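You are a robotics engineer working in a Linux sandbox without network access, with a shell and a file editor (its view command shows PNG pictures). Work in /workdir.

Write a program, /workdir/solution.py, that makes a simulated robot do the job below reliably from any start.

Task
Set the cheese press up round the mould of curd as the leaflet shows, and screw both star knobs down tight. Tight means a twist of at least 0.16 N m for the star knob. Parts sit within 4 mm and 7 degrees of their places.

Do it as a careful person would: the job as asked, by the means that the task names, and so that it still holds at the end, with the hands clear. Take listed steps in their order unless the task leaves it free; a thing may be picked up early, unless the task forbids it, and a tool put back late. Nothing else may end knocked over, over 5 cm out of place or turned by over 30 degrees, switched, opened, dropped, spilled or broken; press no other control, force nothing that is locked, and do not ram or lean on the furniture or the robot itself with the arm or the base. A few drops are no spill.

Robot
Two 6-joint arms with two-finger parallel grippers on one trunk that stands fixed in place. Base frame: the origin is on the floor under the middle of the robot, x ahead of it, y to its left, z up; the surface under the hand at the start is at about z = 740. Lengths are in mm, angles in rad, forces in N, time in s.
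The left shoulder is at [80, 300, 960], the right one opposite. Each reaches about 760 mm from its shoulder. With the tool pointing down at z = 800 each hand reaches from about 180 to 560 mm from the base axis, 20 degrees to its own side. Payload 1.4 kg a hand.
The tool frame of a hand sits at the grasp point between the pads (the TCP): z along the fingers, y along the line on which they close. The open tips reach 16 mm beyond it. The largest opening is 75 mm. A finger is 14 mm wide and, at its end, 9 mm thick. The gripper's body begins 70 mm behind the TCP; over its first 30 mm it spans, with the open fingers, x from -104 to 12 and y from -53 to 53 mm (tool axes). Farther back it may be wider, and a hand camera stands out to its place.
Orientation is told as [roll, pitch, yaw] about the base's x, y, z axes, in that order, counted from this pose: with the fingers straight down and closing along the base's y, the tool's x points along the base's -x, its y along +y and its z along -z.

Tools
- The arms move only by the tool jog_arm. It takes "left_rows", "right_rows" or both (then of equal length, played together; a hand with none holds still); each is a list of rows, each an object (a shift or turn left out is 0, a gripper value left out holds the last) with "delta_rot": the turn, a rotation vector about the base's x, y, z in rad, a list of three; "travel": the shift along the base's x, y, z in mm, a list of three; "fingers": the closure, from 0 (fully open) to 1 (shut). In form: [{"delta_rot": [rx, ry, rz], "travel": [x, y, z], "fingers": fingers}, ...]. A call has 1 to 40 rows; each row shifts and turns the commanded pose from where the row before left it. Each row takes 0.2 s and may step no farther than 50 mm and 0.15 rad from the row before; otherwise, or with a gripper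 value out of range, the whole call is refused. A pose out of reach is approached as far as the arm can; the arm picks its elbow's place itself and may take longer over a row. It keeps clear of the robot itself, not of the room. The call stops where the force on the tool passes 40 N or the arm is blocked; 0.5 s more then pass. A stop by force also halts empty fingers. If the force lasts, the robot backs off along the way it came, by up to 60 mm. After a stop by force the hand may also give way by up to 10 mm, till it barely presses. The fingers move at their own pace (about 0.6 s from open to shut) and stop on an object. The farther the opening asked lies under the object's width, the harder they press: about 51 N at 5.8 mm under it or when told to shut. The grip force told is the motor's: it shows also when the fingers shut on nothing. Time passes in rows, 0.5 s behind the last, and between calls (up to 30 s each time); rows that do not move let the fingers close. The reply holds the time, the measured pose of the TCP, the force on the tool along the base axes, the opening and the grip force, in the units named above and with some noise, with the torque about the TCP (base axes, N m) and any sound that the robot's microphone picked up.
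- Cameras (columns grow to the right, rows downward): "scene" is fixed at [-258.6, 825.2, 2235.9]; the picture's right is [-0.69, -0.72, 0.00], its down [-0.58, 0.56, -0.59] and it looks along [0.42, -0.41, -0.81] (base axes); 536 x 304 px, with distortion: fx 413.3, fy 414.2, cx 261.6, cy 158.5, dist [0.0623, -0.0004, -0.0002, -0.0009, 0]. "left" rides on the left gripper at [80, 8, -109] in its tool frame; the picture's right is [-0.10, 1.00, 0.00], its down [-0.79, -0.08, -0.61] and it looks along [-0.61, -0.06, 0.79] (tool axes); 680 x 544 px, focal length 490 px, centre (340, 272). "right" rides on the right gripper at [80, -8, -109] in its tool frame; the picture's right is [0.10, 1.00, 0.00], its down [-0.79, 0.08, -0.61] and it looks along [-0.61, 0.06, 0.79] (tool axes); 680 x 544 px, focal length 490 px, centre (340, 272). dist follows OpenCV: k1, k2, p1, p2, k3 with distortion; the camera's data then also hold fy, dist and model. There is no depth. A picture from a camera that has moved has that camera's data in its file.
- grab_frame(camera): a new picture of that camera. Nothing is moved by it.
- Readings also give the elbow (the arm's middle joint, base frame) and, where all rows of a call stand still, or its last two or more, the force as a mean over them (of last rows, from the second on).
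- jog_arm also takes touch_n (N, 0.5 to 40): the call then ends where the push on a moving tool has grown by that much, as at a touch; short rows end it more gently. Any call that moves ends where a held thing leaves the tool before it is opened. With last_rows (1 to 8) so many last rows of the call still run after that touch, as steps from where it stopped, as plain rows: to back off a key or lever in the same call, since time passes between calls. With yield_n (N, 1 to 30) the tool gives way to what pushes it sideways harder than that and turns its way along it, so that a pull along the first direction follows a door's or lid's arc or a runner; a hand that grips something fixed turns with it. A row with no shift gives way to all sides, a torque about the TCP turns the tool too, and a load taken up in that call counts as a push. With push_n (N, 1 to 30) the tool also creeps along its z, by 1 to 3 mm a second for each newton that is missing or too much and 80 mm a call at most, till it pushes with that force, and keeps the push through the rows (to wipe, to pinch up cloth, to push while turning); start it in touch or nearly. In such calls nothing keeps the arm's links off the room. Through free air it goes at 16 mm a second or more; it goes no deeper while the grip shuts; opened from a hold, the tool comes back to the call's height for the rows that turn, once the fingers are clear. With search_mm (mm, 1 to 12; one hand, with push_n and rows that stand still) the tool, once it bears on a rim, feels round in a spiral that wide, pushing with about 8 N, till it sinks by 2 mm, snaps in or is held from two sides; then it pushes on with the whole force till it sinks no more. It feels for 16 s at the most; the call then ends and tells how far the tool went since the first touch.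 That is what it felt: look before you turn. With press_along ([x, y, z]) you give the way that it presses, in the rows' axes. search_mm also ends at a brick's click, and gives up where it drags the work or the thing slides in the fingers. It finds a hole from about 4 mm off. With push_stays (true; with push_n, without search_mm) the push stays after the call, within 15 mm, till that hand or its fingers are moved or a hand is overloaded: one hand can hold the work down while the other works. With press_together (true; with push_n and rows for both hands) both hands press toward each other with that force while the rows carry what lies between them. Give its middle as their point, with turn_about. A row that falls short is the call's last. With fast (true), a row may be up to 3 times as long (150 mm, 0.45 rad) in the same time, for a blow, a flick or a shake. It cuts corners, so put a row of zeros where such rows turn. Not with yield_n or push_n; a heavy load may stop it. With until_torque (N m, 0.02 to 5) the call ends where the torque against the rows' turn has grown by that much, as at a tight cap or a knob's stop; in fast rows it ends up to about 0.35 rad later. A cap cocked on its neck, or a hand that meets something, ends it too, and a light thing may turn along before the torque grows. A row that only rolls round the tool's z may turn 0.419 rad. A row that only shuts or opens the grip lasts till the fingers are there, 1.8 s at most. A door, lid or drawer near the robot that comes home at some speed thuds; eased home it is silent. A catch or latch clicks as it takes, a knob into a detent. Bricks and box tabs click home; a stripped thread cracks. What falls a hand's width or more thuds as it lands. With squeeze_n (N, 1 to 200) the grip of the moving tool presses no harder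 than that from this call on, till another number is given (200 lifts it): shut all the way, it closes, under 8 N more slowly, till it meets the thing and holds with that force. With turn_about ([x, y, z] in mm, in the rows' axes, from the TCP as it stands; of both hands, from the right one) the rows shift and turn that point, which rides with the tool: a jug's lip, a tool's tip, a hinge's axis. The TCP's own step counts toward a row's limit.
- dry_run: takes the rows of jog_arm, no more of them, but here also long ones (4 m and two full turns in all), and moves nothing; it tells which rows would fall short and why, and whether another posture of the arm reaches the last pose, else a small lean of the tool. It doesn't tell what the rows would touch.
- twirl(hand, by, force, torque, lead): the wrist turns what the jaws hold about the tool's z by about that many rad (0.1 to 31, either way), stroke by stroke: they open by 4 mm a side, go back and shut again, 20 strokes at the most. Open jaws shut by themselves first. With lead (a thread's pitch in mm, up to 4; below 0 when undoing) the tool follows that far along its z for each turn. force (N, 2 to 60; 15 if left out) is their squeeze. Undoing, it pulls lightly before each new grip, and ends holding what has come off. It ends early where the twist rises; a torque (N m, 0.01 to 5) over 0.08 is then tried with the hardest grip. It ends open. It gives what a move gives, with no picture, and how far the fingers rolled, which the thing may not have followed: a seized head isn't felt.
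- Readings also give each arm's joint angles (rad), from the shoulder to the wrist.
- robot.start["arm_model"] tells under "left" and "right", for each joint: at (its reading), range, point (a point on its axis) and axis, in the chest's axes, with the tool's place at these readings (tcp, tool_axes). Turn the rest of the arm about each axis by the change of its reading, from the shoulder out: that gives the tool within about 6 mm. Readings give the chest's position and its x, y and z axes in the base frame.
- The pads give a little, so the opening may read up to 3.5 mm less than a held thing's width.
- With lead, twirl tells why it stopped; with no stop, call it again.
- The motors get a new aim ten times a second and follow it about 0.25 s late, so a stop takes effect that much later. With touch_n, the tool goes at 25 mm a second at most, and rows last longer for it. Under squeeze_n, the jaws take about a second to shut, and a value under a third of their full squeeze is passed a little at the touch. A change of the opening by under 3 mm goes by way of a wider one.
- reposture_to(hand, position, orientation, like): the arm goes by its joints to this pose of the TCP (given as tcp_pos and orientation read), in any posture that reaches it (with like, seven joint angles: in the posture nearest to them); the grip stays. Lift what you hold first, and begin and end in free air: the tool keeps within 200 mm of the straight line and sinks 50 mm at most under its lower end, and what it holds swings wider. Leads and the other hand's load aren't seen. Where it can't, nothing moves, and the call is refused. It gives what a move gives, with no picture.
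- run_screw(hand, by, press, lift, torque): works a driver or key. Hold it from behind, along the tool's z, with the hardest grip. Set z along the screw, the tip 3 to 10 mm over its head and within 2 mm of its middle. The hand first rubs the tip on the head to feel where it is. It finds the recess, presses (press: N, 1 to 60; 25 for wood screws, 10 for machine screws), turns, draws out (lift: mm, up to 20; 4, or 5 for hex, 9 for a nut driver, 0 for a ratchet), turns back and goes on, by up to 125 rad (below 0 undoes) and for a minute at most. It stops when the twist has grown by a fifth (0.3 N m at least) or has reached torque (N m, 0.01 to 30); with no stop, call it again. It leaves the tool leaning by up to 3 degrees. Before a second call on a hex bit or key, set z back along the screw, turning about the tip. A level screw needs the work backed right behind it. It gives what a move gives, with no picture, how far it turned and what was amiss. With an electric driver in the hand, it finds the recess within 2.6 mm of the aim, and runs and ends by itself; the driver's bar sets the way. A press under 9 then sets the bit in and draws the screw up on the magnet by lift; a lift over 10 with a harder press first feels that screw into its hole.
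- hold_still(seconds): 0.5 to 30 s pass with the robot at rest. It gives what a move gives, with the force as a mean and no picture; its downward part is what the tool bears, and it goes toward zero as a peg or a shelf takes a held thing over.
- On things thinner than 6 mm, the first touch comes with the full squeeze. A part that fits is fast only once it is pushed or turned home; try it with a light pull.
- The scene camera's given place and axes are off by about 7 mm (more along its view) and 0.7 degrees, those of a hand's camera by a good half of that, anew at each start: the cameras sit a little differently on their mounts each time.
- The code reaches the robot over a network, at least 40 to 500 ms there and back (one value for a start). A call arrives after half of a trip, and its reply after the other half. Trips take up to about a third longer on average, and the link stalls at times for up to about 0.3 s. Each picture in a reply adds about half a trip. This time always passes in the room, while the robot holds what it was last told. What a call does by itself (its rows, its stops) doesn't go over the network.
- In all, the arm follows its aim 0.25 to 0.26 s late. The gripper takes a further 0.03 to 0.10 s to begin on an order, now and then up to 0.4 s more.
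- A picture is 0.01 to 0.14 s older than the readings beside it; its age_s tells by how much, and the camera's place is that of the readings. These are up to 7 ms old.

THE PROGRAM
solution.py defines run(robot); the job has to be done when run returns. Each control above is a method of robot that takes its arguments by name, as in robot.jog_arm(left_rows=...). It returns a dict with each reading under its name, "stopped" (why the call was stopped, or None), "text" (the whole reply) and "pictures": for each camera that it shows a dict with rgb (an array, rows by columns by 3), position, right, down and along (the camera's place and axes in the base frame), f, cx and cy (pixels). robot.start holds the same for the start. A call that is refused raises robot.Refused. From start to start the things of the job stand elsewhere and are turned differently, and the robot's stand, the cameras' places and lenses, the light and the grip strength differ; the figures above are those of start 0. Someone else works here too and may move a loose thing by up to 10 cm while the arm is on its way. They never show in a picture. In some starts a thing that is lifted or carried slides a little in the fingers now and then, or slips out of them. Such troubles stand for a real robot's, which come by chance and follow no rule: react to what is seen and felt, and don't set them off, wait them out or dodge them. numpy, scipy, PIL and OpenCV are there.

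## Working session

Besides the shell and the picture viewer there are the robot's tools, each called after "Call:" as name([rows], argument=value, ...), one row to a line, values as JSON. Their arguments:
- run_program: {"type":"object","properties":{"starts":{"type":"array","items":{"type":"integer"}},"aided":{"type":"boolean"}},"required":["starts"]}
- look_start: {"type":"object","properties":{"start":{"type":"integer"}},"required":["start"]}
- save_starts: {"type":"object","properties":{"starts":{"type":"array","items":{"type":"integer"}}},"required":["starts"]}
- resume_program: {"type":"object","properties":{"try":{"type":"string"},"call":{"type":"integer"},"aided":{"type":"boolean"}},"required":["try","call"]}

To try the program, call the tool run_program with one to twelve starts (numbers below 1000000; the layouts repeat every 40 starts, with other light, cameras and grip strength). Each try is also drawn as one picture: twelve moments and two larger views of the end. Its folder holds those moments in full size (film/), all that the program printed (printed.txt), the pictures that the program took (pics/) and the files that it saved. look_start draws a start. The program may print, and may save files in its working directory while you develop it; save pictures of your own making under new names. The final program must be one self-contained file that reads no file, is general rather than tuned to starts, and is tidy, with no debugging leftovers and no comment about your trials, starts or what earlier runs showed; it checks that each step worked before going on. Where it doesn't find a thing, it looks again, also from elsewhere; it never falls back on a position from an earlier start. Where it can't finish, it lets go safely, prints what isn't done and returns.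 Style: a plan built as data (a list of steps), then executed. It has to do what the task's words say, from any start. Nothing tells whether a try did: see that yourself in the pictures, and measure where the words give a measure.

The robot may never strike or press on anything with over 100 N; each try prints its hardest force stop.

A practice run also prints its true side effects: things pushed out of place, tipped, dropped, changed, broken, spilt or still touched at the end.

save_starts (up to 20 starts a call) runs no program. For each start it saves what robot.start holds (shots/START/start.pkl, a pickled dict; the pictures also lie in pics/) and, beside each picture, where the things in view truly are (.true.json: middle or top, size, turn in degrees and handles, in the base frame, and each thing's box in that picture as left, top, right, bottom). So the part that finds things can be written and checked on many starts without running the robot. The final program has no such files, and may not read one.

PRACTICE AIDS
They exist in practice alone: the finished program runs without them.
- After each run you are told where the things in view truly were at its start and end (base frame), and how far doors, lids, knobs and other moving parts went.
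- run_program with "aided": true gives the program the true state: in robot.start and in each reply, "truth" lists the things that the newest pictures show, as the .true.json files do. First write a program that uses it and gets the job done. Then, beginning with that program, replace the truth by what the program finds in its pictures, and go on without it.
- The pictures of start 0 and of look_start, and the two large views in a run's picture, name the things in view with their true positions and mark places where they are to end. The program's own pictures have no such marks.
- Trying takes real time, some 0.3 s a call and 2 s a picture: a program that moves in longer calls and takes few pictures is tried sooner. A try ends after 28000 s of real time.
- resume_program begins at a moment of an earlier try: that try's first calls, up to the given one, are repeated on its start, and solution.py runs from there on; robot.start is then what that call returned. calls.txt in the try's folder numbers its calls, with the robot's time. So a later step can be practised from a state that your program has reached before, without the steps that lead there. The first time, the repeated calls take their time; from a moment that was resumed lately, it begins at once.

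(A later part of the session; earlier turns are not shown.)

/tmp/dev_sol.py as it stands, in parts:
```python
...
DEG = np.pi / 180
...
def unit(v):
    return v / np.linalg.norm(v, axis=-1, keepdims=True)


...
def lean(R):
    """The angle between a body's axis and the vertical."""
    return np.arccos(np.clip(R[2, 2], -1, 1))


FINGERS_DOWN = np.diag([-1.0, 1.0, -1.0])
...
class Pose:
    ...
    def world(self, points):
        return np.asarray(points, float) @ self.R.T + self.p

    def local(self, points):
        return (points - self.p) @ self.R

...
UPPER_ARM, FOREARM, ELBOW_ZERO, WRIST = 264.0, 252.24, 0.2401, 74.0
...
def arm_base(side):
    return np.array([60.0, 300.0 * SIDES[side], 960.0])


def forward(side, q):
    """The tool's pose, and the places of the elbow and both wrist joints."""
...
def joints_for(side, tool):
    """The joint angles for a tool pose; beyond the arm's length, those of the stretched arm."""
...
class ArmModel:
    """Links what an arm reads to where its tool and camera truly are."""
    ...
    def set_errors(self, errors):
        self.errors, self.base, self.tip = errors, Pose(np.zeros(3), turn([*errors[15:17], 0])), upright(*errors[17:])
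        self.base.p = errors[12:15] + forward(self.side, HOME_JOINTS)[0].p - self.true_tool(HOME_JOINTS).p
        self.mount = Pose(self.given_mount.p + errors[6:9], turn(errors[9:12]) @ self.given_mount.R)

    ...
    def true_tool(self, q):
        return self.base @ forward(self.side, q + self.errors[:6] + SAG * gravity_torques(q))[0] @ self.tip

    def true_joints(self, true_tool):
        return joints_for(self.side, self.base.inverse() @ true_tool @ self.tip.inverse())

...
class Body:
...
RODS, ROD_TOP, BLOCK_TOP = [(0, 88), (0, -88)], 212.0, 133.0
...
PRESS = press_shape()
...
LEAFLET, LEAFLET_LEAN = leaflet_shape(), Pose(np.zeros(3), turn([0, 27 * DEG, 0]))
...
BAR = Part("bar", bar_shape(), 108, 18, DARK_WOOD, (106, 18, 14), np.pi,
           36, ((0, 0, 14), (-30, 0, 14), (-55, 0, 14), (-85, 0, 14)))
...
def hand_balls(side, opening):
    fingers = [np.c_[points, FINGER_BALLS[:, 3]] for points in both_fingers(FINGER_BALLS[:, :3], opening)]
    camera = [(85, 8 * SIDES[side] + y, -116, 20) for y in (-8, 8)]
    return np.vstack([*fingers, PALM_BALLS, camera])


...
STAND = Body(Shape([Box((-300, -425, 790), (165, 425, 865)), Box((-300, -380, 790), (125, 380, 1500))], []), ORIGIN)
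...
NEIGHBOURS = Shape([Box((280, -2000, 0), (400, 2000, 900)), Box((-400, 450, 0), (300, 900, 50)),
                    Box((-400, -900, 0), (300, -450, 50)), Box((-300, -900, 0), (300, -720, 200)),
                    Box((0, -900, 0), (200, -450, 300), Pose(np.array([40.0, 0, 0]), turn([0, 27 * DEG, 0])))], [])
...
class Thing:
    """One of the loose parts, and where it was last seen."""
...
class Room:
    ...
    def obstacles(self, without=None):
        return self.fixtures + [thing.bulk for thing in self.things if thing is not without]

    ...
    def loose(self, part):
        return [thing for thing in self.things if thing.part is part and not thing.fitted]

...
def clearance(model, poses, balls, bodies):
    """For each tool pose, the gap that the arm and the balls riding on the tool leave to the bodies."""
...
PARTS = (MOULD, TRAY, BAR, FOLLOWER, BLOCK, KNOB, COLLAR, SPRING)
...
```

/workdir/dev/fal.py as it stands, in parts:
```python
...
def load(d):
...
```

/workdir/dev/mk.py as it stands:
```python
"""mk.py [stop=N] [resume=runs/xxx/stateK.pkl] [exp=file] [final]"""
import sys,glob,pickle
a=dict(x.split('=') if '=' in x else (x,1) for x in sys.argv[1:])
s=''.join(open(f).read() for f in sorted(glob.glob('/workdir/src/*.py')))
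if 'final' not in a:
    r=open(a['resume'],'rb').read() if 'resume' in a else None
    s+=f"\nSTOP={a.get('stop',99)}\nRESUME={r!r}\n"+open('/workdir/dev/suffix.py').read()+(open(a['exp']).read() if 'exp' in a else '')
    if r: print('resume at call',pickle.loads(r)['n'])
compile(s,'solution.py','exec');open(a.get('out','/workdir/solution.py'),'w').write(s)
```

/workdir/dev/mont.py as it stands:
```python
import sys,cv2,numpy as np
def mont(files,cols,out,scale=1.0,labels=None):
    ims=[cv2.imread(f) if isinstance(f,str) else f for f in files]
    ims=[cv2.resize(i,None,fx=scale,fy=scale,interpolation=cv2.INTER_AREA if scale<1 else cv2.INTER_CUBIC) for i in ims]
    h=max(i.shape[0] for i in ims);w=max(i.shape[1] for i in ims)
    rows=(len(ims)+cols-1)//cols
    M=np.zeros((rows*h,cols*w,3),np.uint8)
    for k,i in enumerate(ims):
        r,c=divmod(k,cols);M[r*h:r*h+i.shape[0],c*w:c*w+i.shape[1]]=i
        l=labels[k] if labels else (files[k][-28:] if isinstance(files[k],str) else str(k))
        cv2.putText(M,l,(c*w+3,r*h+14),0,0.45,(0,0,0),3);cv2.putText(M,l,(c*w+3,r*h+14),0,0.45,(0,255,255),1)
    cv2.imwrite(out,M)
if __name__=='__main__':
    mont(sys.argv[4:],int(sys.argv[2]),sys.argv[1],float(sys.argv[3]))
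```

```bash
cd /workdir && cut -c1-220 runs/040_start228/lines.txt | sed -n 1,140p
```

```text
[166]   mv l 2 [ 330.  390. 1010.] err [-2.3 -0.6  2.5] [ 0.5  0.1 -0.3] F [0.2, 0.5, -1.1] w 62.1  
[167]   mv r 1 [290. -52. 945.] err [-0.6  1.1  1.7] [ 0.  -0.6 -0.1] F [0.0, -1.1, -0.3] w 13.8  
[168]   open r 75 -> 74.5 0.0 
[169]  scan 1s bar(339,-18)~4
[170]   mv r 1 [ 330. -390. 1010.] err [ 0.1 -1.4  0.1] [-0.   0.   0.2] F [3.1, -2.2, 2.3] w 74.5  
[171]   mv l 1 [335.  53. 809.] err [3.3 2.7 1.2] [-0.   0.2  0.3] F [-2.0, 1.2, 0.6] w 62.1  
[172]   open l 60 -> 59.8 0.0 
[173]  match bar [337.1 -19.9 741.5] y92.9 l0.1 shift [-2.1 -1.8  1.3] sc 0.87 fill 0.88 n237
[174]   mv l 2 [334.  38. 762.] err [-2.7  0.5  0.2] [ 0.   0.5 -0. ] F [-0.4, 1.2, 0.9] w 59.8  
[175]  match bar [337.2 -19.9 741.5] y92.8 l0.1 shift [ 0.1 -0.  -0.1] sc 0.86 fill 0.88 n227
[176]   mv l 1 [334.  38. 762.] err [ 1.5 -1.2  0.6] [-0.1 -0.   0.1] F [0.6, -0.9, 0.6] w 59.8  
[177]   mv l 1 [334.  38. 762.] err [ 0.3 -1.1 -0.7] [-0.1 -0.  -0. ] F [1.3, -1.5, 0.9] w 59.8  
[178]   open l 0 -> 35.1 49.7 
[179]   mv l 1 [335.  38. 788.] err [-4.9  3.7 -6.5] [ 1.   1.  -0.2] F [0.6, 0.8, -1.6] w 35.1  
[180]   mv l 1 [335.  38. 788.] err [-0.6  0.7 -0.1] [ 0.3 -0.2 -0.1] F [0.2, 0.3, -1.9] w 35.1  
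[181]  load shift [ 0.7 -0.1 -1. ] turn [ 0.  -0.1 -0.2] sc 0.77 fill 0.86 n224 
[182]   mv l 1 [354.  38. 785.] err [ 1.7 -2.5  4.5] [-0.7 -0.8  0. ] F [-0.3, 1.2, -1.5] w 35.1  
[183]   open l 46 -> 46.0 0.0 
[183] TROUBLE the bar slipped out of the left hand
[183] DROPPED 26 [353.7 -18.9 766. ] y89.5 l0.0
[183] STATE 4
[184]   mv l 1 [ 330.  390. 1010.] err [ 3.7 -1.7  1.3] [ 0.2 -0.2 -0.2] F [0.5, 0.1, 0.0] w 46.0  
[185]   mv r 1 [301. -13. 969.] err [0.6 0.6 2.3] [ 0.3 -0.1 -0.1] F [-1.8, -2.4, -1.5] w 74.5  
[187]   mv r 1 [297. -61. 963.] err [-0.8  0.2 -4. ] [-0.5  0.1 -0.2] F [1.2, 1.6, 0.5] w 74.5  
[189]   mv r 1 [ 334. -106.  956.] err [2.5 0.4 1.9] [ 0.1 -0.1 -0.2] F [0.8, 1.0, 0.7] w 74.5  
[190] fallen bar [355.7 -21.6 771.2] 3 20s [354.3 -21.9 743.2] y89.9 l0.5 sc 0.68 n668
[191]   mv r 1 [304. -53. 945.] err [-1.4 -0.1  1.1] [0.6 0.1 0.6] F [-0.9, -0.3, -0.4] w 74.5  
[192]  scan 0s bar(354,-20)~4
[192] plan bar [354.4 -20.5 740.3] y90.3 l0.0 None None 0s
[192] SHOVE ('left', '[353.6 115.7 759.7] y90.3 l127.0', array([  0.4, -80. ,  -0. ]))
[193]   mv r 1 [ 330. -390. 1010.] err [ 0.4 -0.1 -4. ] [-0.2  0.3 -0.4] F [-1.7, 0.0, -0.2] w 74.5  
[194]   open l 0 -> 0.0 37.8 
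[195]   mv l 1 [354. 116. 810.] err [-1.1  0.2 -1.1] [0.1 0.  0.3] F [0.4, 1.4, 3.6] w 0.0  
[196]   mv l 1 [354. 116. 770.] err [ 1.2 -0.4  0.6] [ 0.  -0.2  0.2] F [-2.0, 0.9, 2.1] w 0.0  
[197]   mv l 1 [354. 116. 766.] err [ 0.3 -0.   0.4] [-0.   0.1 -0.2] F [0.3, 0.1, 1.8] w 0.0  
[198]   mv l 1 [354. 116. 763.] err [ 0.4 -0.9  1.7] [-0.1 -0.  -0.2] F [-0.1, -0.6, 0.7] w 0.0  
[199]   mv l 1 [354. 116. 760.] err [ 0.4 -0.5 -0.2] [-0.3 -0.1  0.2] F [0.6, 0.6, 2.0] w 0.0  
[199]  creep 3 steps [ 0.4 -0.5  0.5] then [ 0.4 -0.5  0.5]
[200]   mv l 1 [354.  20. 760.] err [-1.4  1.8 -1.2] [-0.   0.3  0.1] F [-0.6, 1.4, 1.2] w 0.0  
[201]   mv l 2 [353.  30. 809.] err [-2.4 -0.1 -5.1] [ 0.5  0.5 -0.2] F [-0.2, 0.3, -0.4] w 0.0  
[202]   mv l 1 [ 330.  390. 1010.] err [ 3.  -0.7  2.3] [ 0.5 -0.2 -0.3] F [-2.3, -1.2, -2.3] w 0.0  
[203]   mv r 1 [ 301. -123.  945.] err [-1.6 -0.8  1.6] [ 0.1 -0.2  0. ] F [2.6, 0.3, 0.6] w 74.5  
[204]  scan 1s spri(406,-189)~3 knob(494,-223)~3 bar(355,-101)~3
[204] plan bar [ 355.1 -101.   740.1] y90.7 l0.0 None None 0s
[204] SHOVE ('left', '[348.7  29.  761.3] y-179.3 l145.0', array([  0.9, -80. ,  -0. ]))
[205]   mv r 1 [ 330. -390. 1010.] err [0.6 1.9 0.4] [ 0.   0.2 -0.1] F [-0.7, 1.3, -0.3] w 74.5  
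[206]   open l 0 -> 0.0 38.3 
[207]   mv l 1 [349.  29. 811.] err [-1.   0.   1.8] [-0.   0.4 -0.2] F [-0.8, 1.9, 1.0] w 0.0  
[208]   mv l 1 [349.  29. 771.] err [ 1.5 -0.4  2.3] [-0.2 -0.3  0.2] F [0.7, -0.4, 1.2] w 0.0  
[209]   mv l 1 [349.  29. 770.] err [ 0.   0.6 -1.2] [-0.  -0.1  0.2] F [-0.9, 1.5, 0.2] w 0.0  
[210]   mv l 1 [349.  29. 764.] err [-0.2  0.6  0.1] [ 0.1 -0.1  0.1] F [-0.6, 0.5, 0.5] w 0.0  
[211]   mv l 1 [349.  29. 761.] err [ 0.9 -0.1  0.6] [ 0.  -0.2 -0.2] F [-0.3, 0.7, 0.4] w 0.0  
[211]  creep 3 steps [ 0.9 -0.1 -0.2] then [ 0.9 -0.1 -0.2]
[212]   mv l 1 [350. -67. 761.] err [-1.6  1.7 -1.1] [ 0.1  0.6 -0.4] F [-0.8, 2.1, 0.1] w 0.0  
[213]   mv l 2 [348. -57. 810.] err [-1.1 -1.3 -3.8] [0.2 0.  0.3] F [-0.1, -0.4, -1.5] w 0.0  
[214]   mv l 1 [ 330.  390. 1010.] err [-0.7 -1.5  2.4] [-0.1 -0.1  0.4] F [-1.3, -0.8, -1.4] w 0.0  
[215]   mv r 1 [ 298. -192.  945.] err [1.8 0.6 0.5] [ 0.2 -0.1  0.2] F [-0.2, -0.2, 0.3] w 74.5  
[216]  scan 1s coll(317,-176)~3 spri(405,-190)~3 knob(437,-330)~3 bar(356,-180)~3
[216] plan bar [ 356.  -180.   740.2] y90.7 l0.0 right tilt 35 at (-85, 0, 14) cost 2.7 yaw -269>-270 direct 1s
[217]   mv r 1 [ 357. -298.  800.] err [-2.  -2.3 -0.1] [-0.4 -0.  -0. ] F [-1.4, 1.1, 0.8] w 74.5  
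[218]   open r 60 -> 59.7 0.1 
[219]  match bar [ 355.7 -179.1  740.8] y90.5 l0.1 shift [-0.4  0.9  0.6] sc 0.89 fill 0.88 n251
[220]   mv r 2 [ 356. -269.  760.] err [1.1 0.  2.4] [ 0.1 -0.   0. ] F [-1.0, -0.2, 0.1] w 59.7  
[221]  match bar [ 356.  -178.2  740.8] y90.8 l0.0 shift [0.3 0.8 0. ] sc 0.87 fill 0.88 n260
[222]   mv r 1 [ 357. -268.  760.] err [ 1.4 -0.7 -0.6] [ 0.1 -0.2 -0.5] F [-0.2, -0.8, 0.9] w 59.7  
[223]   mv r 1 [ 357. -268.  760.] err [-0.8  0.6 -1. ] [-0.1  0.1  0. ] F [0.4, 0.3, -0.2] w 59.7  
[224]   open r 0 -> 35.3 49.8 
[225]   mv r 1 [ 356. -267.  786.] err [-3.8 -0.9 -3.4] [-0.   0.7 -0. ] F [-0.3, 0.2, -1.9] w 35.3  
[226]  load shift [-0.6 -0.8  0.3] turn [-0.   0.1  0.4] sc 0.76 fill 0.86 n260 
[227]   mv r 2 [453. -95. 982.] err [ 2.9 -1.2 -1.6] [-1.1 -0.1  0. ] F [8.2, 3.3, 1.0] w 35.3  
[228]  load shift [-0.1  0.1  0. ] turn [-0.1 -0.  -0. ] sc 0.83 fill 0.87 n260 
[228]  assembly [ 2.3 -0.4  0.8] 0.63 n395
[229]   mv r 1 [455. -95. 976.] err [-1.5 -1.1 -2.9] [-0.5  0.5  0.2] F [2.5, 0.3, -1.1] w 35.3  
[229]  creep 1 steps [-1.5 -1.1 -3.3] then [-1.5 -1.1 -3.3]
[230]  load shift [ 0.6 -0.1  0.7] turn [0.1 0.5 0. ] sc 0.81 fill 0.87 n263 
[230]  assembly [ 2.1 -0.7  0.3] 0.65 n394
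[230] lined bar (0, 0) [-1.3 -0.7  3.2] tilt 35 head 91
[231]   mv r 1 [455. -96. 969.] err [0.4 0.  0.9] [0.3 0.  0. ] F [2.3, 0.2, -0.9] w 35.3  
[232]   mv r 1 [455. -96. 966.] err [ 0.  -0.4  0.8] [ 0.1  0.  -0.1] F [2.8, 0.4, 0.6] w 35.3  
[233]   mv r 1 [455. -96. 963.] err [-1.1  0.4  3.1] [ 0.3 -0.3 -0.2] F [1.1, 1.4, 1.1] w 35.3  
[234]   mv r 1 [455. -96. 962.] err [-1.   0.5  3. ] [ 0.3 -0.3  0.1] F [-1.4, 0.5, 0.2] w 35.3  
[235]   mv r 1 [455. -96. 961.] err [-1.   0.3 -2.7] [-0.   0.4 -0.1] F [-2.4, -1.3, -1.0] w 35.3  
[236]   mv r 1 [455. -96. 955.] err [-0.6  0.4  0.5] [-0.1  0.4  0.2] F [-0.2, -0.4, 0.4] w 35.3  
[236]  creep 6 steps [-0.6  0.4 -0.5] then [-0.6  0.4 -0.5]
[237]  load shift [-0.6  0.2 -0.6] turn [-0.2 -0.5  0. ] sc 0.81 fill 0.79 n260 
[238]   mv r 1 [454. -95. 892.] err [ 0.5  0.3 -0.5] [ 0.1 -0.2  0.1] F [-1.0, 0.3, 0.0] w 35.3  
[238]  creep 1 steps [ 0.5  0.3 -1.5] then [ 0.5  0.3 -1.5]
[238] lower bar OK [-0.2  0.7  0.5]
[239]   open r 46 -> 46.5 0.0 
[240]   mv r 1 [ 458. -122.  934.] err [ 1.1  1.  -2. ] [-0.2 -0.1 -0. ] F [-1.1, 0.4, -1.3] w 46.5  
[241]  assembly [0.4 1.  0. ] 0.61 n562
[241] placed bar was [  1.1   0.2 133. ] y90.5 l0.0 seen [  0.3  -0.3 134.1] y90.4 l0.2 sc 0.91 fill 0.63 n226
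[242]   mv r 1 [ 330. -390. 1010.] err [ 2.6 -0.5  0.5] [-0.3 -0.4  0.4] F [0.8, 0.2, -0.3] w 46.5  
```

View /workdir/runs/040_start228/film.png

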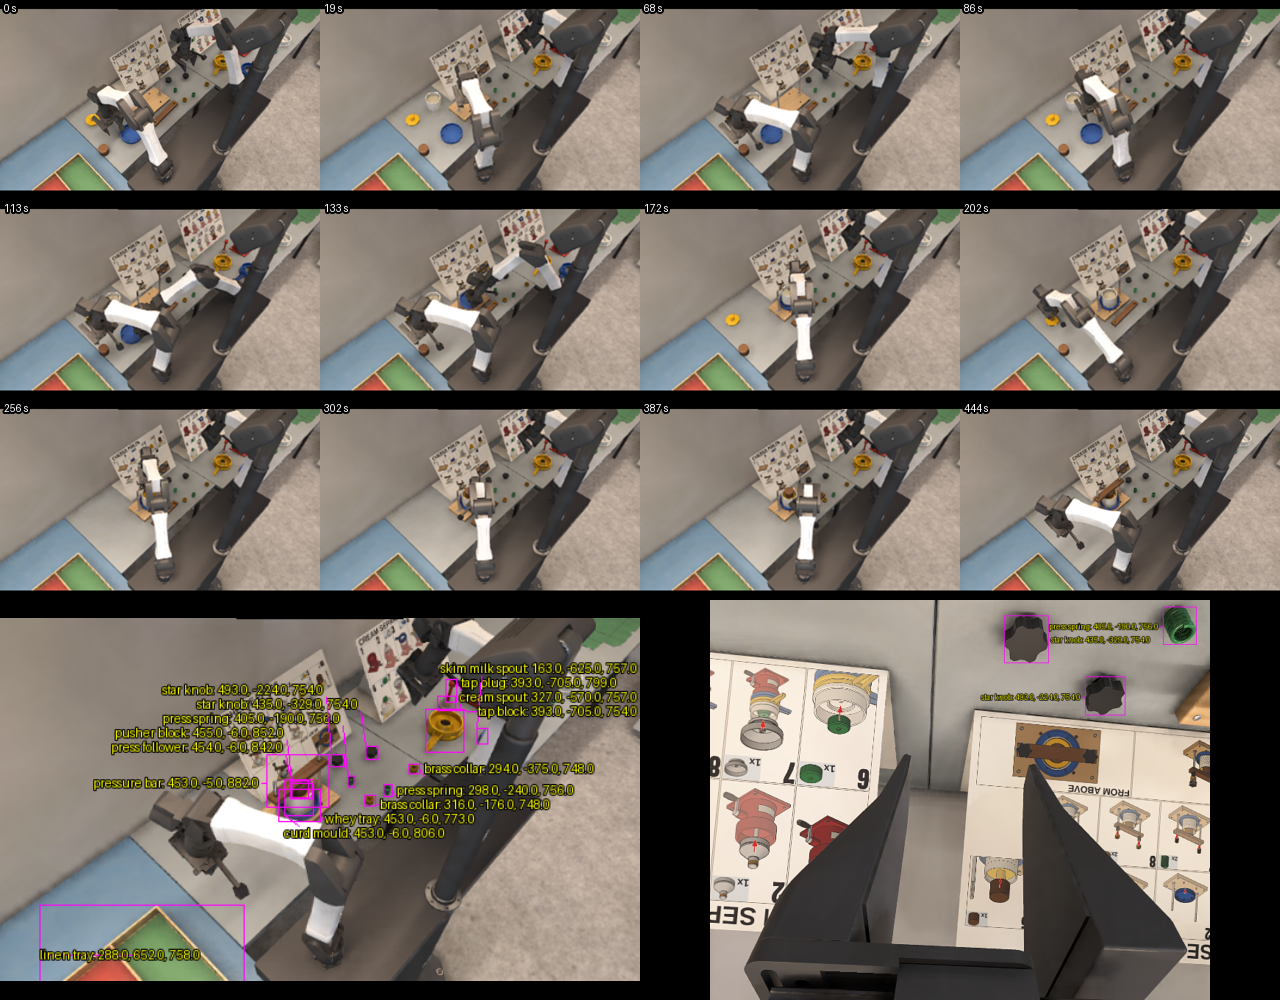

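```bash
cd /workdir && python dev/mk.py exp=dev/x_shove.py stop=5 resume=runs/030_start198/state4.pkl
```

```text
resume at call 180
```

Call:
resume_program(try="030_start198", call=180)

```text
start 198: the program ran to its end; ended at 397 s after 46 calls; force stops 0; side effects: none; picture: runs/041_start198/film.png
truly, at the start (base frame, mm): whey tray middle [446.0, 227.0, 751.0], turned -168.0 degrees; curd mould middle [683.0, 185.0, 779.0], turned 48.0 degrees; press follower middle [504.0, 358.0, 763.0], turned 2.0 degrees; pusher block middle [410.0, 100.0, 761.0], turned 180.0 degrees; pressure bar middle [460.0, -53.0, 749.0], turned 90.0 degrees; press spring middle [436.0, -309.0, 756.0], turned 156.0 degrees; press spring middle [557.0, -172.0, 756.0], turned -61.0 degrees; brass collar middle [381.0, -305.0, 748.0], turned -31.0 degrees; star knob middle [489.0, -232.0, 754.0], turned 154.0 degrees; star knob middle [556.0, -334.0, 754.0], turned 63.0 degrees; cream spout middle [427.0, -570.0, 757.0], turned 100.0 degrees; linen tray middle [388.0, 652.0, 758.0], turned -90.0 degrees; press leaflet middle [734.0, -133.0, 873.0], turned -91.0 degrees; skim milk spout middle [263.0, -625.0, 757.0], turned 82.0 degrees; tap plug middle [493.0, -705.0, 799.0], turned 90.0 degrees; tap block middle [493.0, -705.0, 754.0], turned 90.0 degrees
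truly, at the end (base frame, mm): whey tray middle [554.0, -6.0, 773.0], turned 148.0 degrees; curd mould middle [555.0, -6.0, 806.0], turned 17.0 degrees; press follower middle [555.0, -7.0, 842.0], turned -40.0 degrees; pusher block middle [555.0, -7.0, 852.0], turned 180.0 degrees; pressure bar middle [448.0, -40.0, 749.0], turned 92.0 degrees; press spring middle [436.0, -309.0, 756.0], turned 156.0 degrees; brass collar middle [392.0, 11.0, 748.0], turned -103.0 degrees; press spring middle [557.0, -172.0, 756.0], turned -61.0 degrees; brass collar middle [381.0, -305.0, 748.0], turned -31.0 degrees; star knob middle [489.0, -232.0, 754.0], turned 154.0 degrees; star knob middle [556.0, -334.0, 754.0], turned 63.0 degrees; press leaflet middle [734.0, -133.0, 873.0], turned -91.0 degrees; linen tray middle [388.0, 652.0, 758.0], turned -90.0 degrees
NO DROP
calls 226 cpu 10 troubles 2
```

```bash
cd /workdir && cut -c1-220 runs/041_start198/lines.txt | sed -n 1,100p
```

```text
[181]   mv l 2 [ 330.  390. 1010.] err [-0.8  1.6 -1.5] [-0.  -0.  -0.1] F [-2.0, -1.4, -2.7] w 62.5  
[182]   mv r 1 [387. -94. 926.] err [ 0.6 -0.9  1.9] [ 0.2  0.1 -0.1] F [-1.7, -1.2, -0.6] w 13.9  
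[183]   open r 75 -> 74.9 0.0 
[184]  scan 1s bar(462,-53)~3 coll(394,13)~3 spri(559,-172)~3
[185]   mv r 1 [ 463. -154.  809.] err [2.7 1.4 1.2] [ 0.  -0.5 -0.2] F [-0.8, 0.6, -0.3] w 74.9  
[186]   open r 60 -> 59.9 0.2 
[187]  match bar [461.3 -52.6 740.7] y90.3 l0.1 shift [-0.8  0.5  0.3] sc 0.85 fill 0.87 n240
[188]    TEXT the right forearm leant on something, up to 5 N
[188]   mv r 2 [ 462. -140.  761.] err [ 0.8 -1.8  6.9] [ 0.2 -0.7 -0.4] F [-2.3, -0.9, 1.7] w 59.9  
[189]    TEXT the right forearm leant on something, up to 11 N
[189]   mv r 1 [ 462. -140.  761.] err [-0.8 -1.9  6.8] [ 0.1  0.  -0. ] F [-6.6, -2.5, 4.1] w 59.9  
[190]    TEXT the right forearm leant on something, up to 17 N
[190]   mv r 1 [ 462. -140.  761.] err [-0.5 -1.6  6.3] [ 0.1  0.  -0.1] F [-10.5, -4.7, 5.3] w 59.9  
[191]  match bar [460.8 -49.9 739.7] y90.4 l0.1 shift [-0.5  2.6 -1. ] sc 0.85 fill 0.82 n203
[192]    TEXT the right forearm leant on something, up to 27 N
[192]   mv r 1 [ 461. -138.  760.] err [-0.2 -4.2  6.7] [ 0.   0.1 -0.6] F [-13.5, -6.7, 7.1] w 59.9  
[193]    TEXT the right forearm leant on something, up to 33 N
[193]    TEXT hardest press of base, trunk or arm so far: 33 N
[193]   mv r 1 [ 461. -138.  760.] err [-0.7 -4.2  6.9] [-0.2  0.3 -0.6] F [-18.1, -10.3, 8.6] w 59.9  
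[194]    TEXT the right forearm leant on something, up to 39 N
[194]    TEXT hardest press of base, trunk or arm so far: 39 N
[194]   mv r 1 [ 461. -138.  760.] err [-0.7 -3.7  6.7] [-0.1  0.4 -0.6] F [-22.3, -11.7, 11.0] w 59.9  
[195]    TEXT the right forearm leant on something, up to 45 N
[195]    TEXT hardest press of base, trunk or arm so far: 45 N
[195]    TEXT stops so far: 1
[195]   mv r 1 [ 461. -138.  760.] err [-6.4 -6.2  7.8] [-0.5  1.3 -0.5] F [-2.6, -1.0, 0.2] w 59.9 stopped in row 2 (right hand): the arm was blocked (forearm on something ou 
[195] TROUBLE the right hand was stopped: stopped in row 2 (right hand): the arm was blocked (forearm on something outside); the commanded pose is now the measured one
[196]    TEXT hardest press of base, trunk or arm so far: 45 N
[196]    TEXT stops so far: 1
[196]   mv r 2 [387. -91. 926.] err [ 5.6  2.4 -3.2] [-0.4 -0.7 -0. ] F [-6.5, -3.3, -1.5] w 59.9  
[197]    TEXT hardest press of base, trunk or arm so far: 45 N
[197]    TEXT stops so far: 1
[197]   open r 75 -> 74.8 0.0 
[198]  scan 1s bar(462,-53)~3 coll(394,14)~3 spri(559,-172)~3
[199]    TEXT hardest press of base, trunk or arm so far: 45 N
[199]    TEXT stops so far: 1
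[199]   mv r 1 [ 463. -153.  809.] err [0.1 2.2 2.6] [-0.1 -0.4 -0. ] F [-1.2, -0.5, 0.5] w 74.8  
[200]    TEXT hardest press of base, trunk or arm so far: 45 N
[200]    TEXT stops so far: 1
[200]   open r 60 -> 60.2 0.1 
[201]  match bar [461.7 -52.6 740.5] y90.1 l0.2 shift [-0.4  0.   0.2] sc 0.88 fill 0.86 n239
[202]    TEXT the right forearm leant on something, up to 5 N
[202]    TEXT hardest press of base, trunk or arm so far: 45 N
[202]    TEXT stops so far: 1
[202]   mv r 2 [ 462. -140.  761.] err [ 3.9 -4.   6.7] [ 0.2 -0.8  0.2] F [-1.8, -0.6, 2.0] w 60.2  
[203]    TEXT the right forearm leant on something, up to 7 N
[203]    TEXT hardest press of base, trunk or arm so far: 45 N
[203]    TEXT stops so far: 1
[203]   mv r 1 [ 462. -140.  761.] err [ 4.5 -2.9  4.8] [ 0.5 -1.  -0.9] F [-1.6, -2.1, 2.3] w 60.2  
[204]    TEXT the right forearm leant on something, up to 11 N
[204]    TEXT hardest press of base, trunk or arm so far: 45 N
[204]    TEXT stops so far: 1
[204]   mv r 1 [ 462. -140.  761.] err [ 1.3 -3.   1.8] [ 0.2 -0.1 -0.7] F [-3.5, -5.0, 2.8] w 60.2  
[205]  match bar [460.2 -49.8 739.9] y90.5 l0.2 shift [-1.5  2.8 -0.6] sc 0.88 fill 0.81 n200
[206]    TEXT the right forearm leant on something, up to 17 N
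[206]    TEXT hardest press of base, trunk or arm so far: 45 N
[206]    TEXT stops so far: 1
[206]   mv r 1 [ 461. -138.  760.] err [ 0.1 -6.2  3.5] [-0.2  0.6 -0.8] F [-5.4, -6.5, 4.9] w 60.2  
[207]    TEXT the right forearm leant on something, up to 19 N
[207]    TEXT hardest press of base, trunk or arm so far: 45 N
[207]    TEXT stops so far: 1
[207]   mv r 1 [ 461. -138.  760.] err [ 1.5 -5.5  2.3] [-0.   0.1 -0.8] F [-6.1, -8.0, 5.2] w 60.2  
[208]    TEXT the right forearm leant on something, up to 21 N
[208]    TEXT hardest press of base, trunk or arm so far: 45 N
[208]    TEXT stops so far: 1
[208]   mv r 1 [ 461. -138.  760.] err [ 1.4 -5.1  2.3] [-0.1  0.1 -0.6] F [-8.2, -10.5, 5.7] w 60.2  
[209]    TEXT the right forearm leant on something, up to 22 N
[209]    TEXT hardest press of base, trunk or arm so far: 45 N
[209]    TEXT stops so far: 1
[209]   open r 0 -> 35.2 56.4 
[210]    TEXT the right forearm leant on something, up to 22 N
[210]    TEXT hardest press of base, trunk or arm so far: 45 N
[210]    TEXT stops so far: 1
[210]   mv r 1 [ 462. -143.  790.] err [ -7.6  -0.5 -23.2] [-0.5  1.9  0.1] F [-0.8, -7.4, 0.3] w 35.2  
[211]    TEXT the right forearm leant on something, up to 10 N
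[211]    TEXT hardest press of base, trunk or arm so far: 45 N
[211]    TEXT stops so far: 1
[211]   mv r 1 [ 462. -143.  790.] err [-19.4   2.9 -15.2] [-1.9  3.9  1.8] F [-1.4, -3.2, -2.9] w 35.2  
[212]    TEXT the right forearm leant on something, up to 7 N
[212]    TEXT hardest press of base, trunk or arm so far: 45 N
[212]    TEXT stops so far: 1
[212]   mv r 1 [ 462. -143.  790.] err [-17.5   3.5 -11.3] [-2.1  3.2  1.5] F [-2.4, -1.5, -3.8] w 35.2  
[212] TROUBLE the right hand was stopped: something is in its way
[213]    TEXT the right forearm leant on something, up to 9 N
[213]    TEXT hardest press of base, trunk or arm so far: 45 N
[213]    TEXT stops so far: 1
[213]   mv r 1 [ 460. -143.  779.] err [-5.7  5.1 -0.8] [-0.4  0.2  0.6] F [-1.3, -0.1, -4.4] w 35.2  
[214]    TEXT the right forearm leant on something, up to 8 N
[214]    TEXT hardest press of base, trunk or arm so far: 45 N
[214]    TEXT stops so far: 1
[214]   mv r 1 [ 460. -143.  779.] err [-7.5  4.7  0.9] [-0.5  1.   0.7] F [-6.8, -0.1, -2.7] w 35.2  
[215]    TEXT the right forearm leant on something, up to 12 N
[215]    TEXT hardest press of base, trunk or arm so far: 45 N
[215]    TEXT stops so far: 1
[215]   mv r 1 [ 460. -143.  779.] err [-6.3  5.5 -0.1] [-0.   0.7  0.7] F [-6.3, 1.0, -2.8] w 35.2  
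[216]  load shift [-0.8  1.4  1.6] turn [-0.1  0.9 -0.3] sc 0.86 fill 0.85 n202 
[217]    TEXT the right forearm leant on something, up to 18 N
[217]    TEXT hardest press of base, trunk or arm so far: 45 N
[217]    TEXT stops so far: 1
[217]   mv r 1 [ 461. -144.  772.] err [-4.  10.1  4.5] [ 0.1 -0.2  1. ] F [-17.3, -0.8, -0.3] w 35.2  
```

```bash
cd /workdir && grep -v "TEXT" runs/041_start198/lines.txt | cut -c1-200 | tail -18; cat src/a_kin.py | sed -n 110,206p; ls runs/041_start198 runs/041_start198/film; grep -l "leant" runs/03[0-9]_*/lines.txt runs/02[0-9]_*/lines.txt runs/03*/calls.txt
```

```text
[212]   mv r 1 [ 462. -143.  790.] err [-17.5   3.5 -11.3] [-2.1  3.2  1.5] F [-2.4, -1.5, -3.8] w 35.2  
[212] TROUBLE the right hand was stopped: something is in its way
[213]   mv r 1 [ 460. -143.  779.] err [-5.7  5.1 -0.8] [-0.4  0.2  0.6] F [-1.3, -0.1, -4.4] w 35.2  
[214]   mv r 1 [ 460. -143.  779.] err [-7.5  4.7  0.9] [-0.5  1.   0.7] F [-6.8, -0.1, -2.7] w 35.2  
[215]   mv r 1 [ 460. -143.  779.] err [-6.3  5.5 -0.1] [-0.   0.7  0.7] F [-6.3, 1.0, -2.8] w 35.2  
[216]  load shift [-0.8  1.4  1.6] turn [-0.1  0.9 -0.3] sc 0.86 fill 0.85 n202 
[217]   mv r 1 [ 461. -144.  772.] err [-4.  10.1  4.5] [ 0.1 -0.2  1. ] F [-17.3, -0.8, -0.3] w 35.2  
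[218]   mv r 1 [ 461. -144.  769.] err [-2.5  9.8  6.2] [ 0.3 -0.5  1.3] F [-16.0, 2.9, 1.0] w 35.2  
[219]   mv r 1 [ 461. -144.  768.] err [-3.2  8.7  7.5] [ 0.  -0.1  0.8] F [-17.4, 4.0, 1.8] w 35.2  
[220]   mv r 1 [ 450. -116.  789.] err [  6.3 -18.9 -12.1] [-0.2  0.7 -1.9] F [-10.8, 3.4, -1.0] w 35.2  
[220]  creep 4 steps [-3.2  8.7 13.3] then [-4.5  9.5 14. ]
[221]   open r 46 -> 46.0 0.0 
[222]   mv r 1 [ 456. -147.  825.] err [52.3 -6.8 16.5] [ 3.9 -9.3 -3.4] F [5.4, 1.5, -0.4] w 45.9  
[223]   mv r 1 [ 456. -147.  825.] err [2.9 1.8 2. ] [ 0.5 -0.8  0. ] F [0.5, 0.8, -0.3] w 46.0  
[224]   mv r 1 [381. -83. 926.] err [-0.2 -0.9  1.4] [-0.   0.4  0.3] F [0.0, -0.8, 0.1] w 46.0  
[225]   open r 75 -> 75.1 0.0 
[226]  scan 1s bar(450,-39)~3 coll(394,14)~3 spri(560,-171)~3
[226] NO DROP
    """Turned about its own axis."""
    return Pose(pose.p, pose.R @ yawed(angle))


def stacked(poses):
    """Many poses as one, for working on all of them at once."""
    return Pose(np.array([pose.p for pose in poses]), np.array([pose.R for pose in poses]))


ORIGIN = upright(0, 0, 0)

UPPER_ARM, FOREARM, ELBOW_ZERO, WRIST = 264.0, 252.24, 0.2401, 74.0
TOOL_SIDE, TOOL_LENGTH = 44.0, 166.3
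JOINT_LOW = np.array([-2.4, -1.3, 0.68, -1.45, 0.25, -1.95])
JOINT_HIGH = np.array([2.4, 1.9, 2.85, 1.45, 2.89, 1.95])
STRETCHED_LOW = JOINT_LOW - [0, 0, 0.17, 0, 0, 0]  # with the elbow as straight as the arm will make it
HOME_JOINTS = np.array([0, 0.473, 1.623, 1.049, np.pi / 2, 0])
SAG = np.array([0, 1.0e-3, 1.2e-3, 5e-3, 15e-3, 0])  # rad per N m of gravity torque


def arm_base(side):
    return np.array([60.0, 300.0 * SIDES[side], 960.0])


def forward(side, q):
    """The tool's pose, and the places of the elbow and both wrist joints."""
    s, q = SIDES[side], q.T[..., None]
    out, across = np.cos(q[0]) * AHEAD - s * np.sin(q[0]) * LEFT, s * np.sin(q[0]) * AHEAD + np.cos(q[0]) * LEFT
    fore, tilt = q[1] + q[2] - ELBOW_ZERO, np.pi - q[1] - q[2] - q[3]
    swing, roll = s * (q[4] - np.pi / 2), -s * q[5]
    down, back = np.sin(tilt) * out - np.cos(tilt) * UP, -np.cos(tilt) * out - np.sin(tilt) * UP
    elbow = arm_base(side) + 20 * out + UPPER_ARM * (np.sin(q[1]) * out + np.cos(q[1]) * UP)
    wrist = elbow + FOREARM * (np.sin(fore) * out + np.cos(fore) * UP)
    knuckle = wrist + WRIST * down
    z, sideways = np.cos(swing) * down + np.sin(swing) * across, np.cos(swing) * across - np.sin(swing) * down
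    x, y = np.cos(roll) * back + np.sin(roll) * sideways, np.cos(roll) * sideways - np.sin(roll) * back
    return Pose(knuckle + TOOL_LENGTH * z + TOOL_SIDE * x, np.stack([x, y, z], -1)), np.array([elbow, wrist, knuckle])


def joints_for(side, tool):
    """The joint angles for a tool pose; beyond the arm's length, those of the stretched arm."""
    s, (x, y, z) = SIDES[side], (tool.R[..., k] for k in range(3))
    knuckle = tool.p - TOOL_LENGTH * z - TOOL_SIDE * x - arm_base(side)
    azimuth = np.arctan2(dot(knuckle, LEFT), dot(knuckle, AHEAD))
    out, across = np.cos(azimuth) * AHEAD + np.sin(azimuth) * LEFT, np.cos(azimuth) * LEFT - np.sin(azimuth) * AHEAD
    tilt, swing = np.arctan2(dot(z, out), -dot(z, UP)), np.arcsin(dot(z, across).clip(-1, 1))
    a, b = dot(knuckle, out) - 20 - WRIST * np.sin(tilt), dot(knuckle, UP) + WRIST * np.cos(tilt)
    bend = np.arccos(((a * a + b * b - UPPER_ARM ** 2 - FOREARM ** 2) / (2 * UPPER_ARM * FOREARM)).clip(-1, 1))
    shoulder = np.arctan2(a, b) - np.arctan2(FOREARM * np.sin(bend), UPPER_ARM + FOREARM * np.cos(bend))
    elbow, back = bend + ELBOW_ZERO, -np.cos(tilt) * out - np.sin(tilt) * UP
    return np.concatenate([-s * azimuth, shoulder, elbow, np.pi - tilt - shoulder - elbow, np.pi / 2 + s * swing,
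                           -s * np.arctan2(-dot(back, y), dot(back, x))], -1)


def gravity_torques(q):
    q = q.T
    tilt, swing = np.pi - q[1] - q[2] - q[3], q[4] - np.pi / 2
    wrist = np.sin(tilt) * (0.94 + 0.52 * np.cos(swing))
    elbow, none = wrist + 4.8 * np.sin(q[1] + q[2] - ELBOW_ZERO), 0 * wrist
    return np.array([none, elbow + 7.8 * np.sin(q[1]), elbow, wrist, -0.52 * np.sin(swing) * np.cos(tilt), none]).T


class ArmModel:
    """Links what an arm reads to where its tool and camera truly are."""

    # The usual size and the spread of: the joints' offsets, the camera's shift and turn, the tool's error in the
    # home posture, the base's lean, and the tool's shift on the wrist
    USUAL = np.r_[np.zeros(12), -1.1, 0, 0.6, 0, -0.0175, 0.5, 0, -1.3]
    SPREAD = np.r_[0.007, 0.006, 0.007, 0.04, 0.03, 0.045, [3.5] * 3, [0.004] * 3, 1, 1, 1.3, 0.0045, 0.0065, [1.1] * 3]

    def __init__(self, side):
        k = -SIDES[side]
        axes = np.array([[0.0976 * k, 0.9952, 0], [-0.7869, 0.0772 * k, -0.6122], [-0.6093, 0.0597 * k, 0.7907]])
        self.side, self.low = side, JOINT_LOW
        self.given_mount = Pose(np.array([80, -7.8 * k, -109.2]), Rotation.from_matrix(axes.T).as_matrix())
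        self.set_errors(self.USUAL)

    def set_errors(self, errors):
        self.errors, self.base, self.tip = errors, Pose(np.zeros(3), turn([*errors[15:17], 0])), upright(*errors[17:])
        self.base.p = errors[12:15] + forward(self.side, HOME_JOINTS)[0].p - self.true_tool(HOME_JOINTS).p
        self.mount = Pose(self.given_mount.p + errors[6:9], turn(errors[9:12]) @ self.given_mount.R)

    def stretched(self):
        model = copy(self)
        model.low = STRETCHED_LOW
        return model

    def true_tool(self, q):
        return self.base @ forward(self.side, q + self.errors[:6] + SAG * gravity_torques(q))[0] @ self.tip

    def true_joints(self, true_tool):
        return joints_for(self.side, self.base.inverse() @ true_tool @ self.tip.inverse())

    def joints(self, true_tool):
        """The joint readings at which the tool truly has this pose."""
        q = self.true_joints(true_tool) - self.errors[:6]
        return q - SAG * gravity_torques(q - SAG * gravity_torques(q))
runs/041_start198:
calls.txt
film
film.png
lines.txt
log.pkl
ov
pics
printed.txt
solution.py

runs/041_start198/film:
00_0s.png
01_20s.png
02_42s.png
03_87s.png
04_108s.png
05_129s.png
06_155s.png
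07_191s.png
08_229s.png
09_288s.png
10_343s.png
11_397s.png
```

```bash
cd /workdir/dev && export OMP_NUM_THREADS=1 && cat fin.py | head; cat > lean.py <<'EOF'
from fal import *
d='/workdir/runs/041_start198';L=pickle.load(open(d+'/log.pkl','rb'))
st=pickle.load(open('/workdir/runs/030_start198/state4.pkl','rb'))
room=Room();room.press=P=Pose(*st['press']);room.fixtures=[STAND,Body(PRESS,P),Body(NEIGHBOURS,P),Body(LEAFLET,Pose(*st['leaf']))]
room.things=[Thing([p for p in PARTS if p.name==nm][0],Pose(*p),dd,f) for nm,p,dd,f in st['things']]
M=ArmModel('right');M.set_errors(st['hands']['right'][1]);bar=room.loose(BAR)[0]
np.set_printoptions(linewidth=200,suppress=True,precision=1)
top=P.world([0,-88,ROD_TOP]);print('rod top',top)
for n in range(185,224):
    e=L[n-180]
    if e[0]!='jog_arm' or 'right_rows' not in e[1]: continue
    r=e[2];axes=Rotation.from_euler('xyz',r['right_orientation']).as_matrix()@FINGERS_DOWN
    q=joints_for('right',Pose(np.array(r['right_tcp_pos'],float),axes));T=M.true_tool(q)
    el,wr,kn=M.base.world(forward('right',M.true_joints(T))[1])
    down=(kn-wr)/WRIST;ac=unit((kn-arm_base('right'))[[1,0,2]]*[-1,1,0]);F=np.stack([np.cross(down,ac),ac,down])
    fo=unit(wr-el);G=np.stack([fo,ac,np.cross(fo,ac)])
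    print(n,T.p,'tilt %.0f'%(lean(-T.R)/DEG),'q',q/DEG,'gap %.1f'%clearance(M,[T],hand_balls('right',60),room.obstacles(bar))[0],'rodtop in knuckle',F@(top-kn),'in forearm',G@(top-wr),'tool',T.local(top),re.findall('up to \d+ N',r['text']))
EOF
python lean.py 2>&1 | cut -c1-260
```

```text
import sys,glob,pickle,time
sys.path.insert(0,'/workdir/dev')
from mont import mont
for _f in sorted(glob.glob('/workdir/src/*.py')): exec(compile(open(_f).read(),_f,'exec'))
np.set_printoptions(linewidth=200,suppress=True,precision=2)
def reading(r,sd): return Pose(np.array(r[sd+'_tcp_pos']),Rotation.from_euler('xyz',r[sd+'_orientation']).as_matrix()@FINGERS_DOWN)
def mkview(e,M,grey):
    sd=e[1];v=View(e[3],M[sd],joints_for(sd,reading(e[5],sd)),e[5][sd+'_gripper_width'],grey[sd]);v.rgb=e[3]['rgb'];v.tag=e[2];return v
def draw(v,bodies,z=1,crop=False,gamma=.7,others=(),pad=25):
    img=(255*(v.rgb[:,:,::-1]/255.)**gamma*(0.7+0.3*v.free[...,None])).astype(np.uint8)
/workdir/dev/lean.py:17: SyntaxWarning: invalid escape sequence '\d'
  print(n,T.p,'tilt %.0f'%(lean(-T.R)/DEG),'q',q/DEG,'gap %.1f'%clearance(M,[T],hand_balls('right',60),room.obstacles(bar))[0],'rodtop in knuckle',F@(top-kn),'in forearm',G@(top-wr),'tool',T.local(top),re.findall('up to \d+ N',r['text']))
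rod top [554.1 -93.2 952. ]
185 [ 465.2 -152.5  810.3] tilt 15 q [ 19.4  43.9  82.5  51.1  74.5 -73.4] gap 16.7 rodtop in knuckle [101.7  24.7  39.3] in forearm [143.1  24.5 -51.5] tool [ -93.8  -90.4 -120.6] []
186 [ 464.6 -152.5  808. ] tilt 15 q [ 19.4  44.3  82.2  51.4  74.4 -73.5] gap 14.3 rodtop in knuckle [101.6  24.6  36.1] in forearm [141.2  24.4 -49.5] tool [ -94.2  -90.1 -123.7] []
188 [ 462.5 -142.2  768. ] tilt 15 q [ 20.7  48.1  85.5  43.3  74.5 -71.8] gap 7.7 rodtop in knuckle [105.9  11.9  -1.6] in forearm [128.1  11.7   4. ] tool [ -95.6  -93.9 -163.4] ['up to 5 N']
189 [ 461.  -142.3  767.9] tilt 15 q [ 20.7  48.4  84.9  44.4  74.4 -72.1] gap 7.2 rodtop in knuckle [105.2  11.7  -3.2] in forearm [126.7  11.5   2.5] tool [ -95.   -93.5 -165. ] ['up to 11 N']
190 [ 461.3 -142.   767.4] tilt 15 q [ 20.8  48.5  84.8  44.3  74.4 -72. ] gap 6.9 rodtop in knuckle [104.9  11.5  -3.7] in forearm [126.2  11.3   2.8] tool [ -95.   -93.1 -165.5] ['up to 17 N']
192 [ 461.3 -142.   766.8] tilt 15 q [ 20.8  48.6  84.8  44.3  74.4 -71.7] gap 6.7 rodtop in knuckle [104.8  11.4  -4.3] in forearm [125.7  11.2   3.4] tool [ -95.5  -92.7 -166.1] ['up to 27 N']
193 [ 460.8 -141.9  767. ] tilt 15 q [ 20.8  48.8  84.4  44.8  74.6 -71.6] gap 6.4 rodtop in knuckle [104.2  10.7  -4.7] in forearm [125.   10.5   2.3] tool [ -94.9  -92.3 -166.7] ['up to 33 N']
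194 [ 460.8 -141.4  766.8] tilt 15 q [ 20.9  48.8  84.4  44.7  74.4 -71.6] gap 6.4 rodtop in knuckle [104.2  10.5  -4.9] in forearm [124.9  10.3   2.6] tool [ -94.8  -92.3 -166.9] ['up to 39 N']
195 [ 455.  -143.9  767.9] tilt 15 q [ 20.8  48.3  85.   45.7  74.5 -71.7] gap 9.5 rodtop in knuckle [107.   10.6  -5.5] in forearm [126.9  10.4   2.6] tool [ -95.9  -94.9 -167.5] ['up to 45 N']
196 [392.5 -88.4 922.6] tilt 15 q [31.5 26.  85.4 56.3 89.1 -3.8] gap 30.0 rodtop in knuckle [ 91.8 -93.2 172.8] in forearm [ 182.8  -93.8 -190.1] tool [-137.4  -89.9    8.3] []
197 [392.7 -88.5 923.2] tilt 15 q [31.5 26.  85.4 56.3 89.  -3.9] gap 30.0 rodtop in knuckle [ 91.6 -92.9 173.5] in forearm [ 182.7  -93.6 -191. ] tool [-137.   -89.8    9. ] []
199 [ 462.9 -151.3  811.5] tilt 15 q [ 19.6  43.5  82.9  51.2  74.5 -73.4] gap 18.0 rodtop in knuckle [103.2  22.1  40.4] in forearm [144.8  21.9 -52.1] tool [ -91.7  -92.8 -120.1] []
200 [ 462.8 -151.4  811.6] tilt 15 q [ 19.6  43.5  82.8  51.4  74.4 -73.4] gap 18.0 rodtop in knuckle [103.1  22.5  40.3] in forearm [144.6  22.3 -52.4] tool [ -92.   -92.5 -120.1] []
202 [ 465.7 -144.4  767.5] tilt 15 q [ 20.3  48.5  84.8  43.6  74.4 -72.7] gap 5.2 rodtop in knuckle [104.   16.   -2.5] in forearm [126.1  15.8   2.8] tool [ -97.4  -91.4 -163.2] ['up to 5 N']
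203 [ 466.3 -143.2  765.5] tilt 16 q [ 20.4  48.6  85.2  42.5  74.4 -71.4] gap 5.3 rodtop in knuckle [104.4  15.4  -3.3] in forearm [125.8  15.2   6.1] tool [ -99.1  -90.7 -164.1] ['up to 7 N']
204 [ 463.1 -143.4  762.6] tilt 15 q [ 20.5  49.2  84.8  43.4  74.3 -71.5] gap 5.5 rodtop in knuckle [104.6  14.4  -8.1] in forearm [123.2  14.2   8.3] tool [ -99.2  -90.9 -169.1] ['up to 11 N']
206 [ 461.1 -143.8  763.7] tilt 15 q [ 20.5  49.2  84.4  44.6  74.4 -71.8] gap 5.6 rodtop in knuckle [104.3  13.6  -8.4] in forearm [122.9  13.4   5.8] tool [ -98.   -91.1 -169.6] ['up to 17 N']
207 [ 462.5 -143.1  762.5] tilt 15 q [ 20.6  49.3  84.7  43.8  74.4 -71.8] gap 5.6 rodtop in knuckle [104.4  13.3  -8.7] in forearm [122.8  13.    7.9] tool [ -97.9  -91.4 -169.9] ['up to 19 N']
208 [ 462.4 -142.7  762.5] tilt 15 q [ 20.7  49.3  84.6  43.8  74.5 -71.9] gap 5.6 rodtop in knuckle [104.3  12.5  -8.8] in forearm [122.7  12.3   7.7] tool [ -96.9  -91.7 -170.2] ['up to 21 N']
209 [ 462.4 -142.7  762.5] tilt 15 q [ 20.7  49.3  84.6  43.8  74.5 -71.9] gap 5.6 rodtop in knuckle [104.3  12.5  -8.8] in forearm [122.7  12.3   7.7] tool [ -96.9  -91.7 -170.2] ['up to 22 N']
210 [ 454.8 -143.2  766.4] tilt 15 q [ 20.9  49.1  84.   46.6  74.3 -71.8] gap 7.9 rodtop in knuckle [105.2  10.4  -8.5] in forearm [123.8  10.2   2.1] tool [ -95.6  -93.1 -170.4] ['up to 22 N']
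211 [ 443.  -139.8  774.4] tilt 14 q [ 22.1  48.3  83.4  50.5  74.8 -72.4] gap 10.0 rodtop in knuckle [107.2  -1.2  -5.5] in forearm [127.   -1.4  -8. ] tool [ -84.2  -99.9 -170.3] ['up to 10 N']
212 [ 444.8 -139.2  778.2] tilt 13 q [ 22.2  47.7  83.5  50.2  75.2 -71.9] gap 9.8 rodtop in knuckle [107.   -2.6  -0.1] in forearm [129.5  -2.8 -12.2] tool [ -82.5 -100.4 -165.4] ['up to 7 N']
213 [ 454.5 -137.6  778.1] tilt 14 q [ 21.8  46.8  85.3  46.   74.9 -71.4] gap 8.9 rodtop in knuckle [107.1   1.3   6.6] in forearm [133.8   1.   -8.1] tool [ -85.5  -99.3 -158. ] ['up to 9 N']
214 [ 452.7 -138.   779.8] tilt 14 q [ 21.7  46.9  84.6  47.4  74.7 -71.6] gap 8.7 rodtop in knuckle [106.6   1.9   6.7] in forearm [133.1   1.7 -11.8] tool [ -85.4  -98.7 -157.8] ['up to 8 N']
215 [ 453.9 -137.1  778.8] tilt 15 q [ 21.7  46.9  84.8  46.7  74.4 -71.6] gap 8.5 rodtop in knuckle [106.5   2.5   6.5] in forearm [133.1   2.2 -10. ] tool [ -86.   -98.4 -157.8] ['up to 12 N']
217 [ 457.  -134.1  776.3] tilt 16 q [ 21.7  47.   85.4  44.8  73.8 -71.5] gap 5.3 rodtop in knuckle [106.2   2.6   6.2] in forearm [133.    2.4  -5.5] tool [ -86.   -98.1 -158. ] ['up to 18 N']
218 [ 458.5 -134.4  775.5] tilt 16 q [ 21.5  47.1  85.4  44.4  73.6 -72. ] gap 5.3 rodtop in knuckle [106.    4.1   5.8] in forearm [132.6   3.9  -4.6] tool [ -86.6  -97.6 -158. ] ['up to 21 N']
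219 [ 457.8 -135.5  776. ] tilt 16 q [ 21.5  47.1  85.2  45.   73.8 -71.5] gap 6.8 rodtop in knuckle [105.7   4.6   5.8] in forearm [132.2   4.4  -5.9] tool [ -87.8  -96.8 -158. ] ['up to 26 N']
220 [ 456.4 -134.7  776.7] tilt 16 q [ 21.6  46.9  85.4  45.1  73.7 -71.6] gap 6.0 rodtop in knuckle [106.4   3.5   6.3] in forearm [133.1   3.3  -6.2] tool [ -86.7  -98.  -157.7] ['up to 26 N']
221 [ 456.1 -134.2  777. ] tilt 16 q [ 21.6  47.   85.1  45.4  73.4 -71.8] gap 5.4 rodtop in knuckle [106.1   3.6   6.2] in forearm [132.8   3.4  -7. ] tool [ -86.4  -97.8 -157.8] ['up to 16 N']
222 [ 508.4 -153.8  841.8] tilt 22 q [ 16.9  41.7  79.9  46.2  72.7 -73. ] gap -1.8 rodtop in knuckle [72.9 48.7 80. ] in forearm [145.   48.4 -89. ] tool [-94.  -59.2 -74.5] ['up to 17 N']
223 [ 459.  -145.2  827.3] tilt 17 q [ 20.   41.3  83.   52.8  73.1 -73.4] gap 30.0 rodtop in knuckle [104.5  18.5  57.5] in forearm [152.2  18.3 -70.7] tool [ -83.7  -97.1 -104.3] []
```

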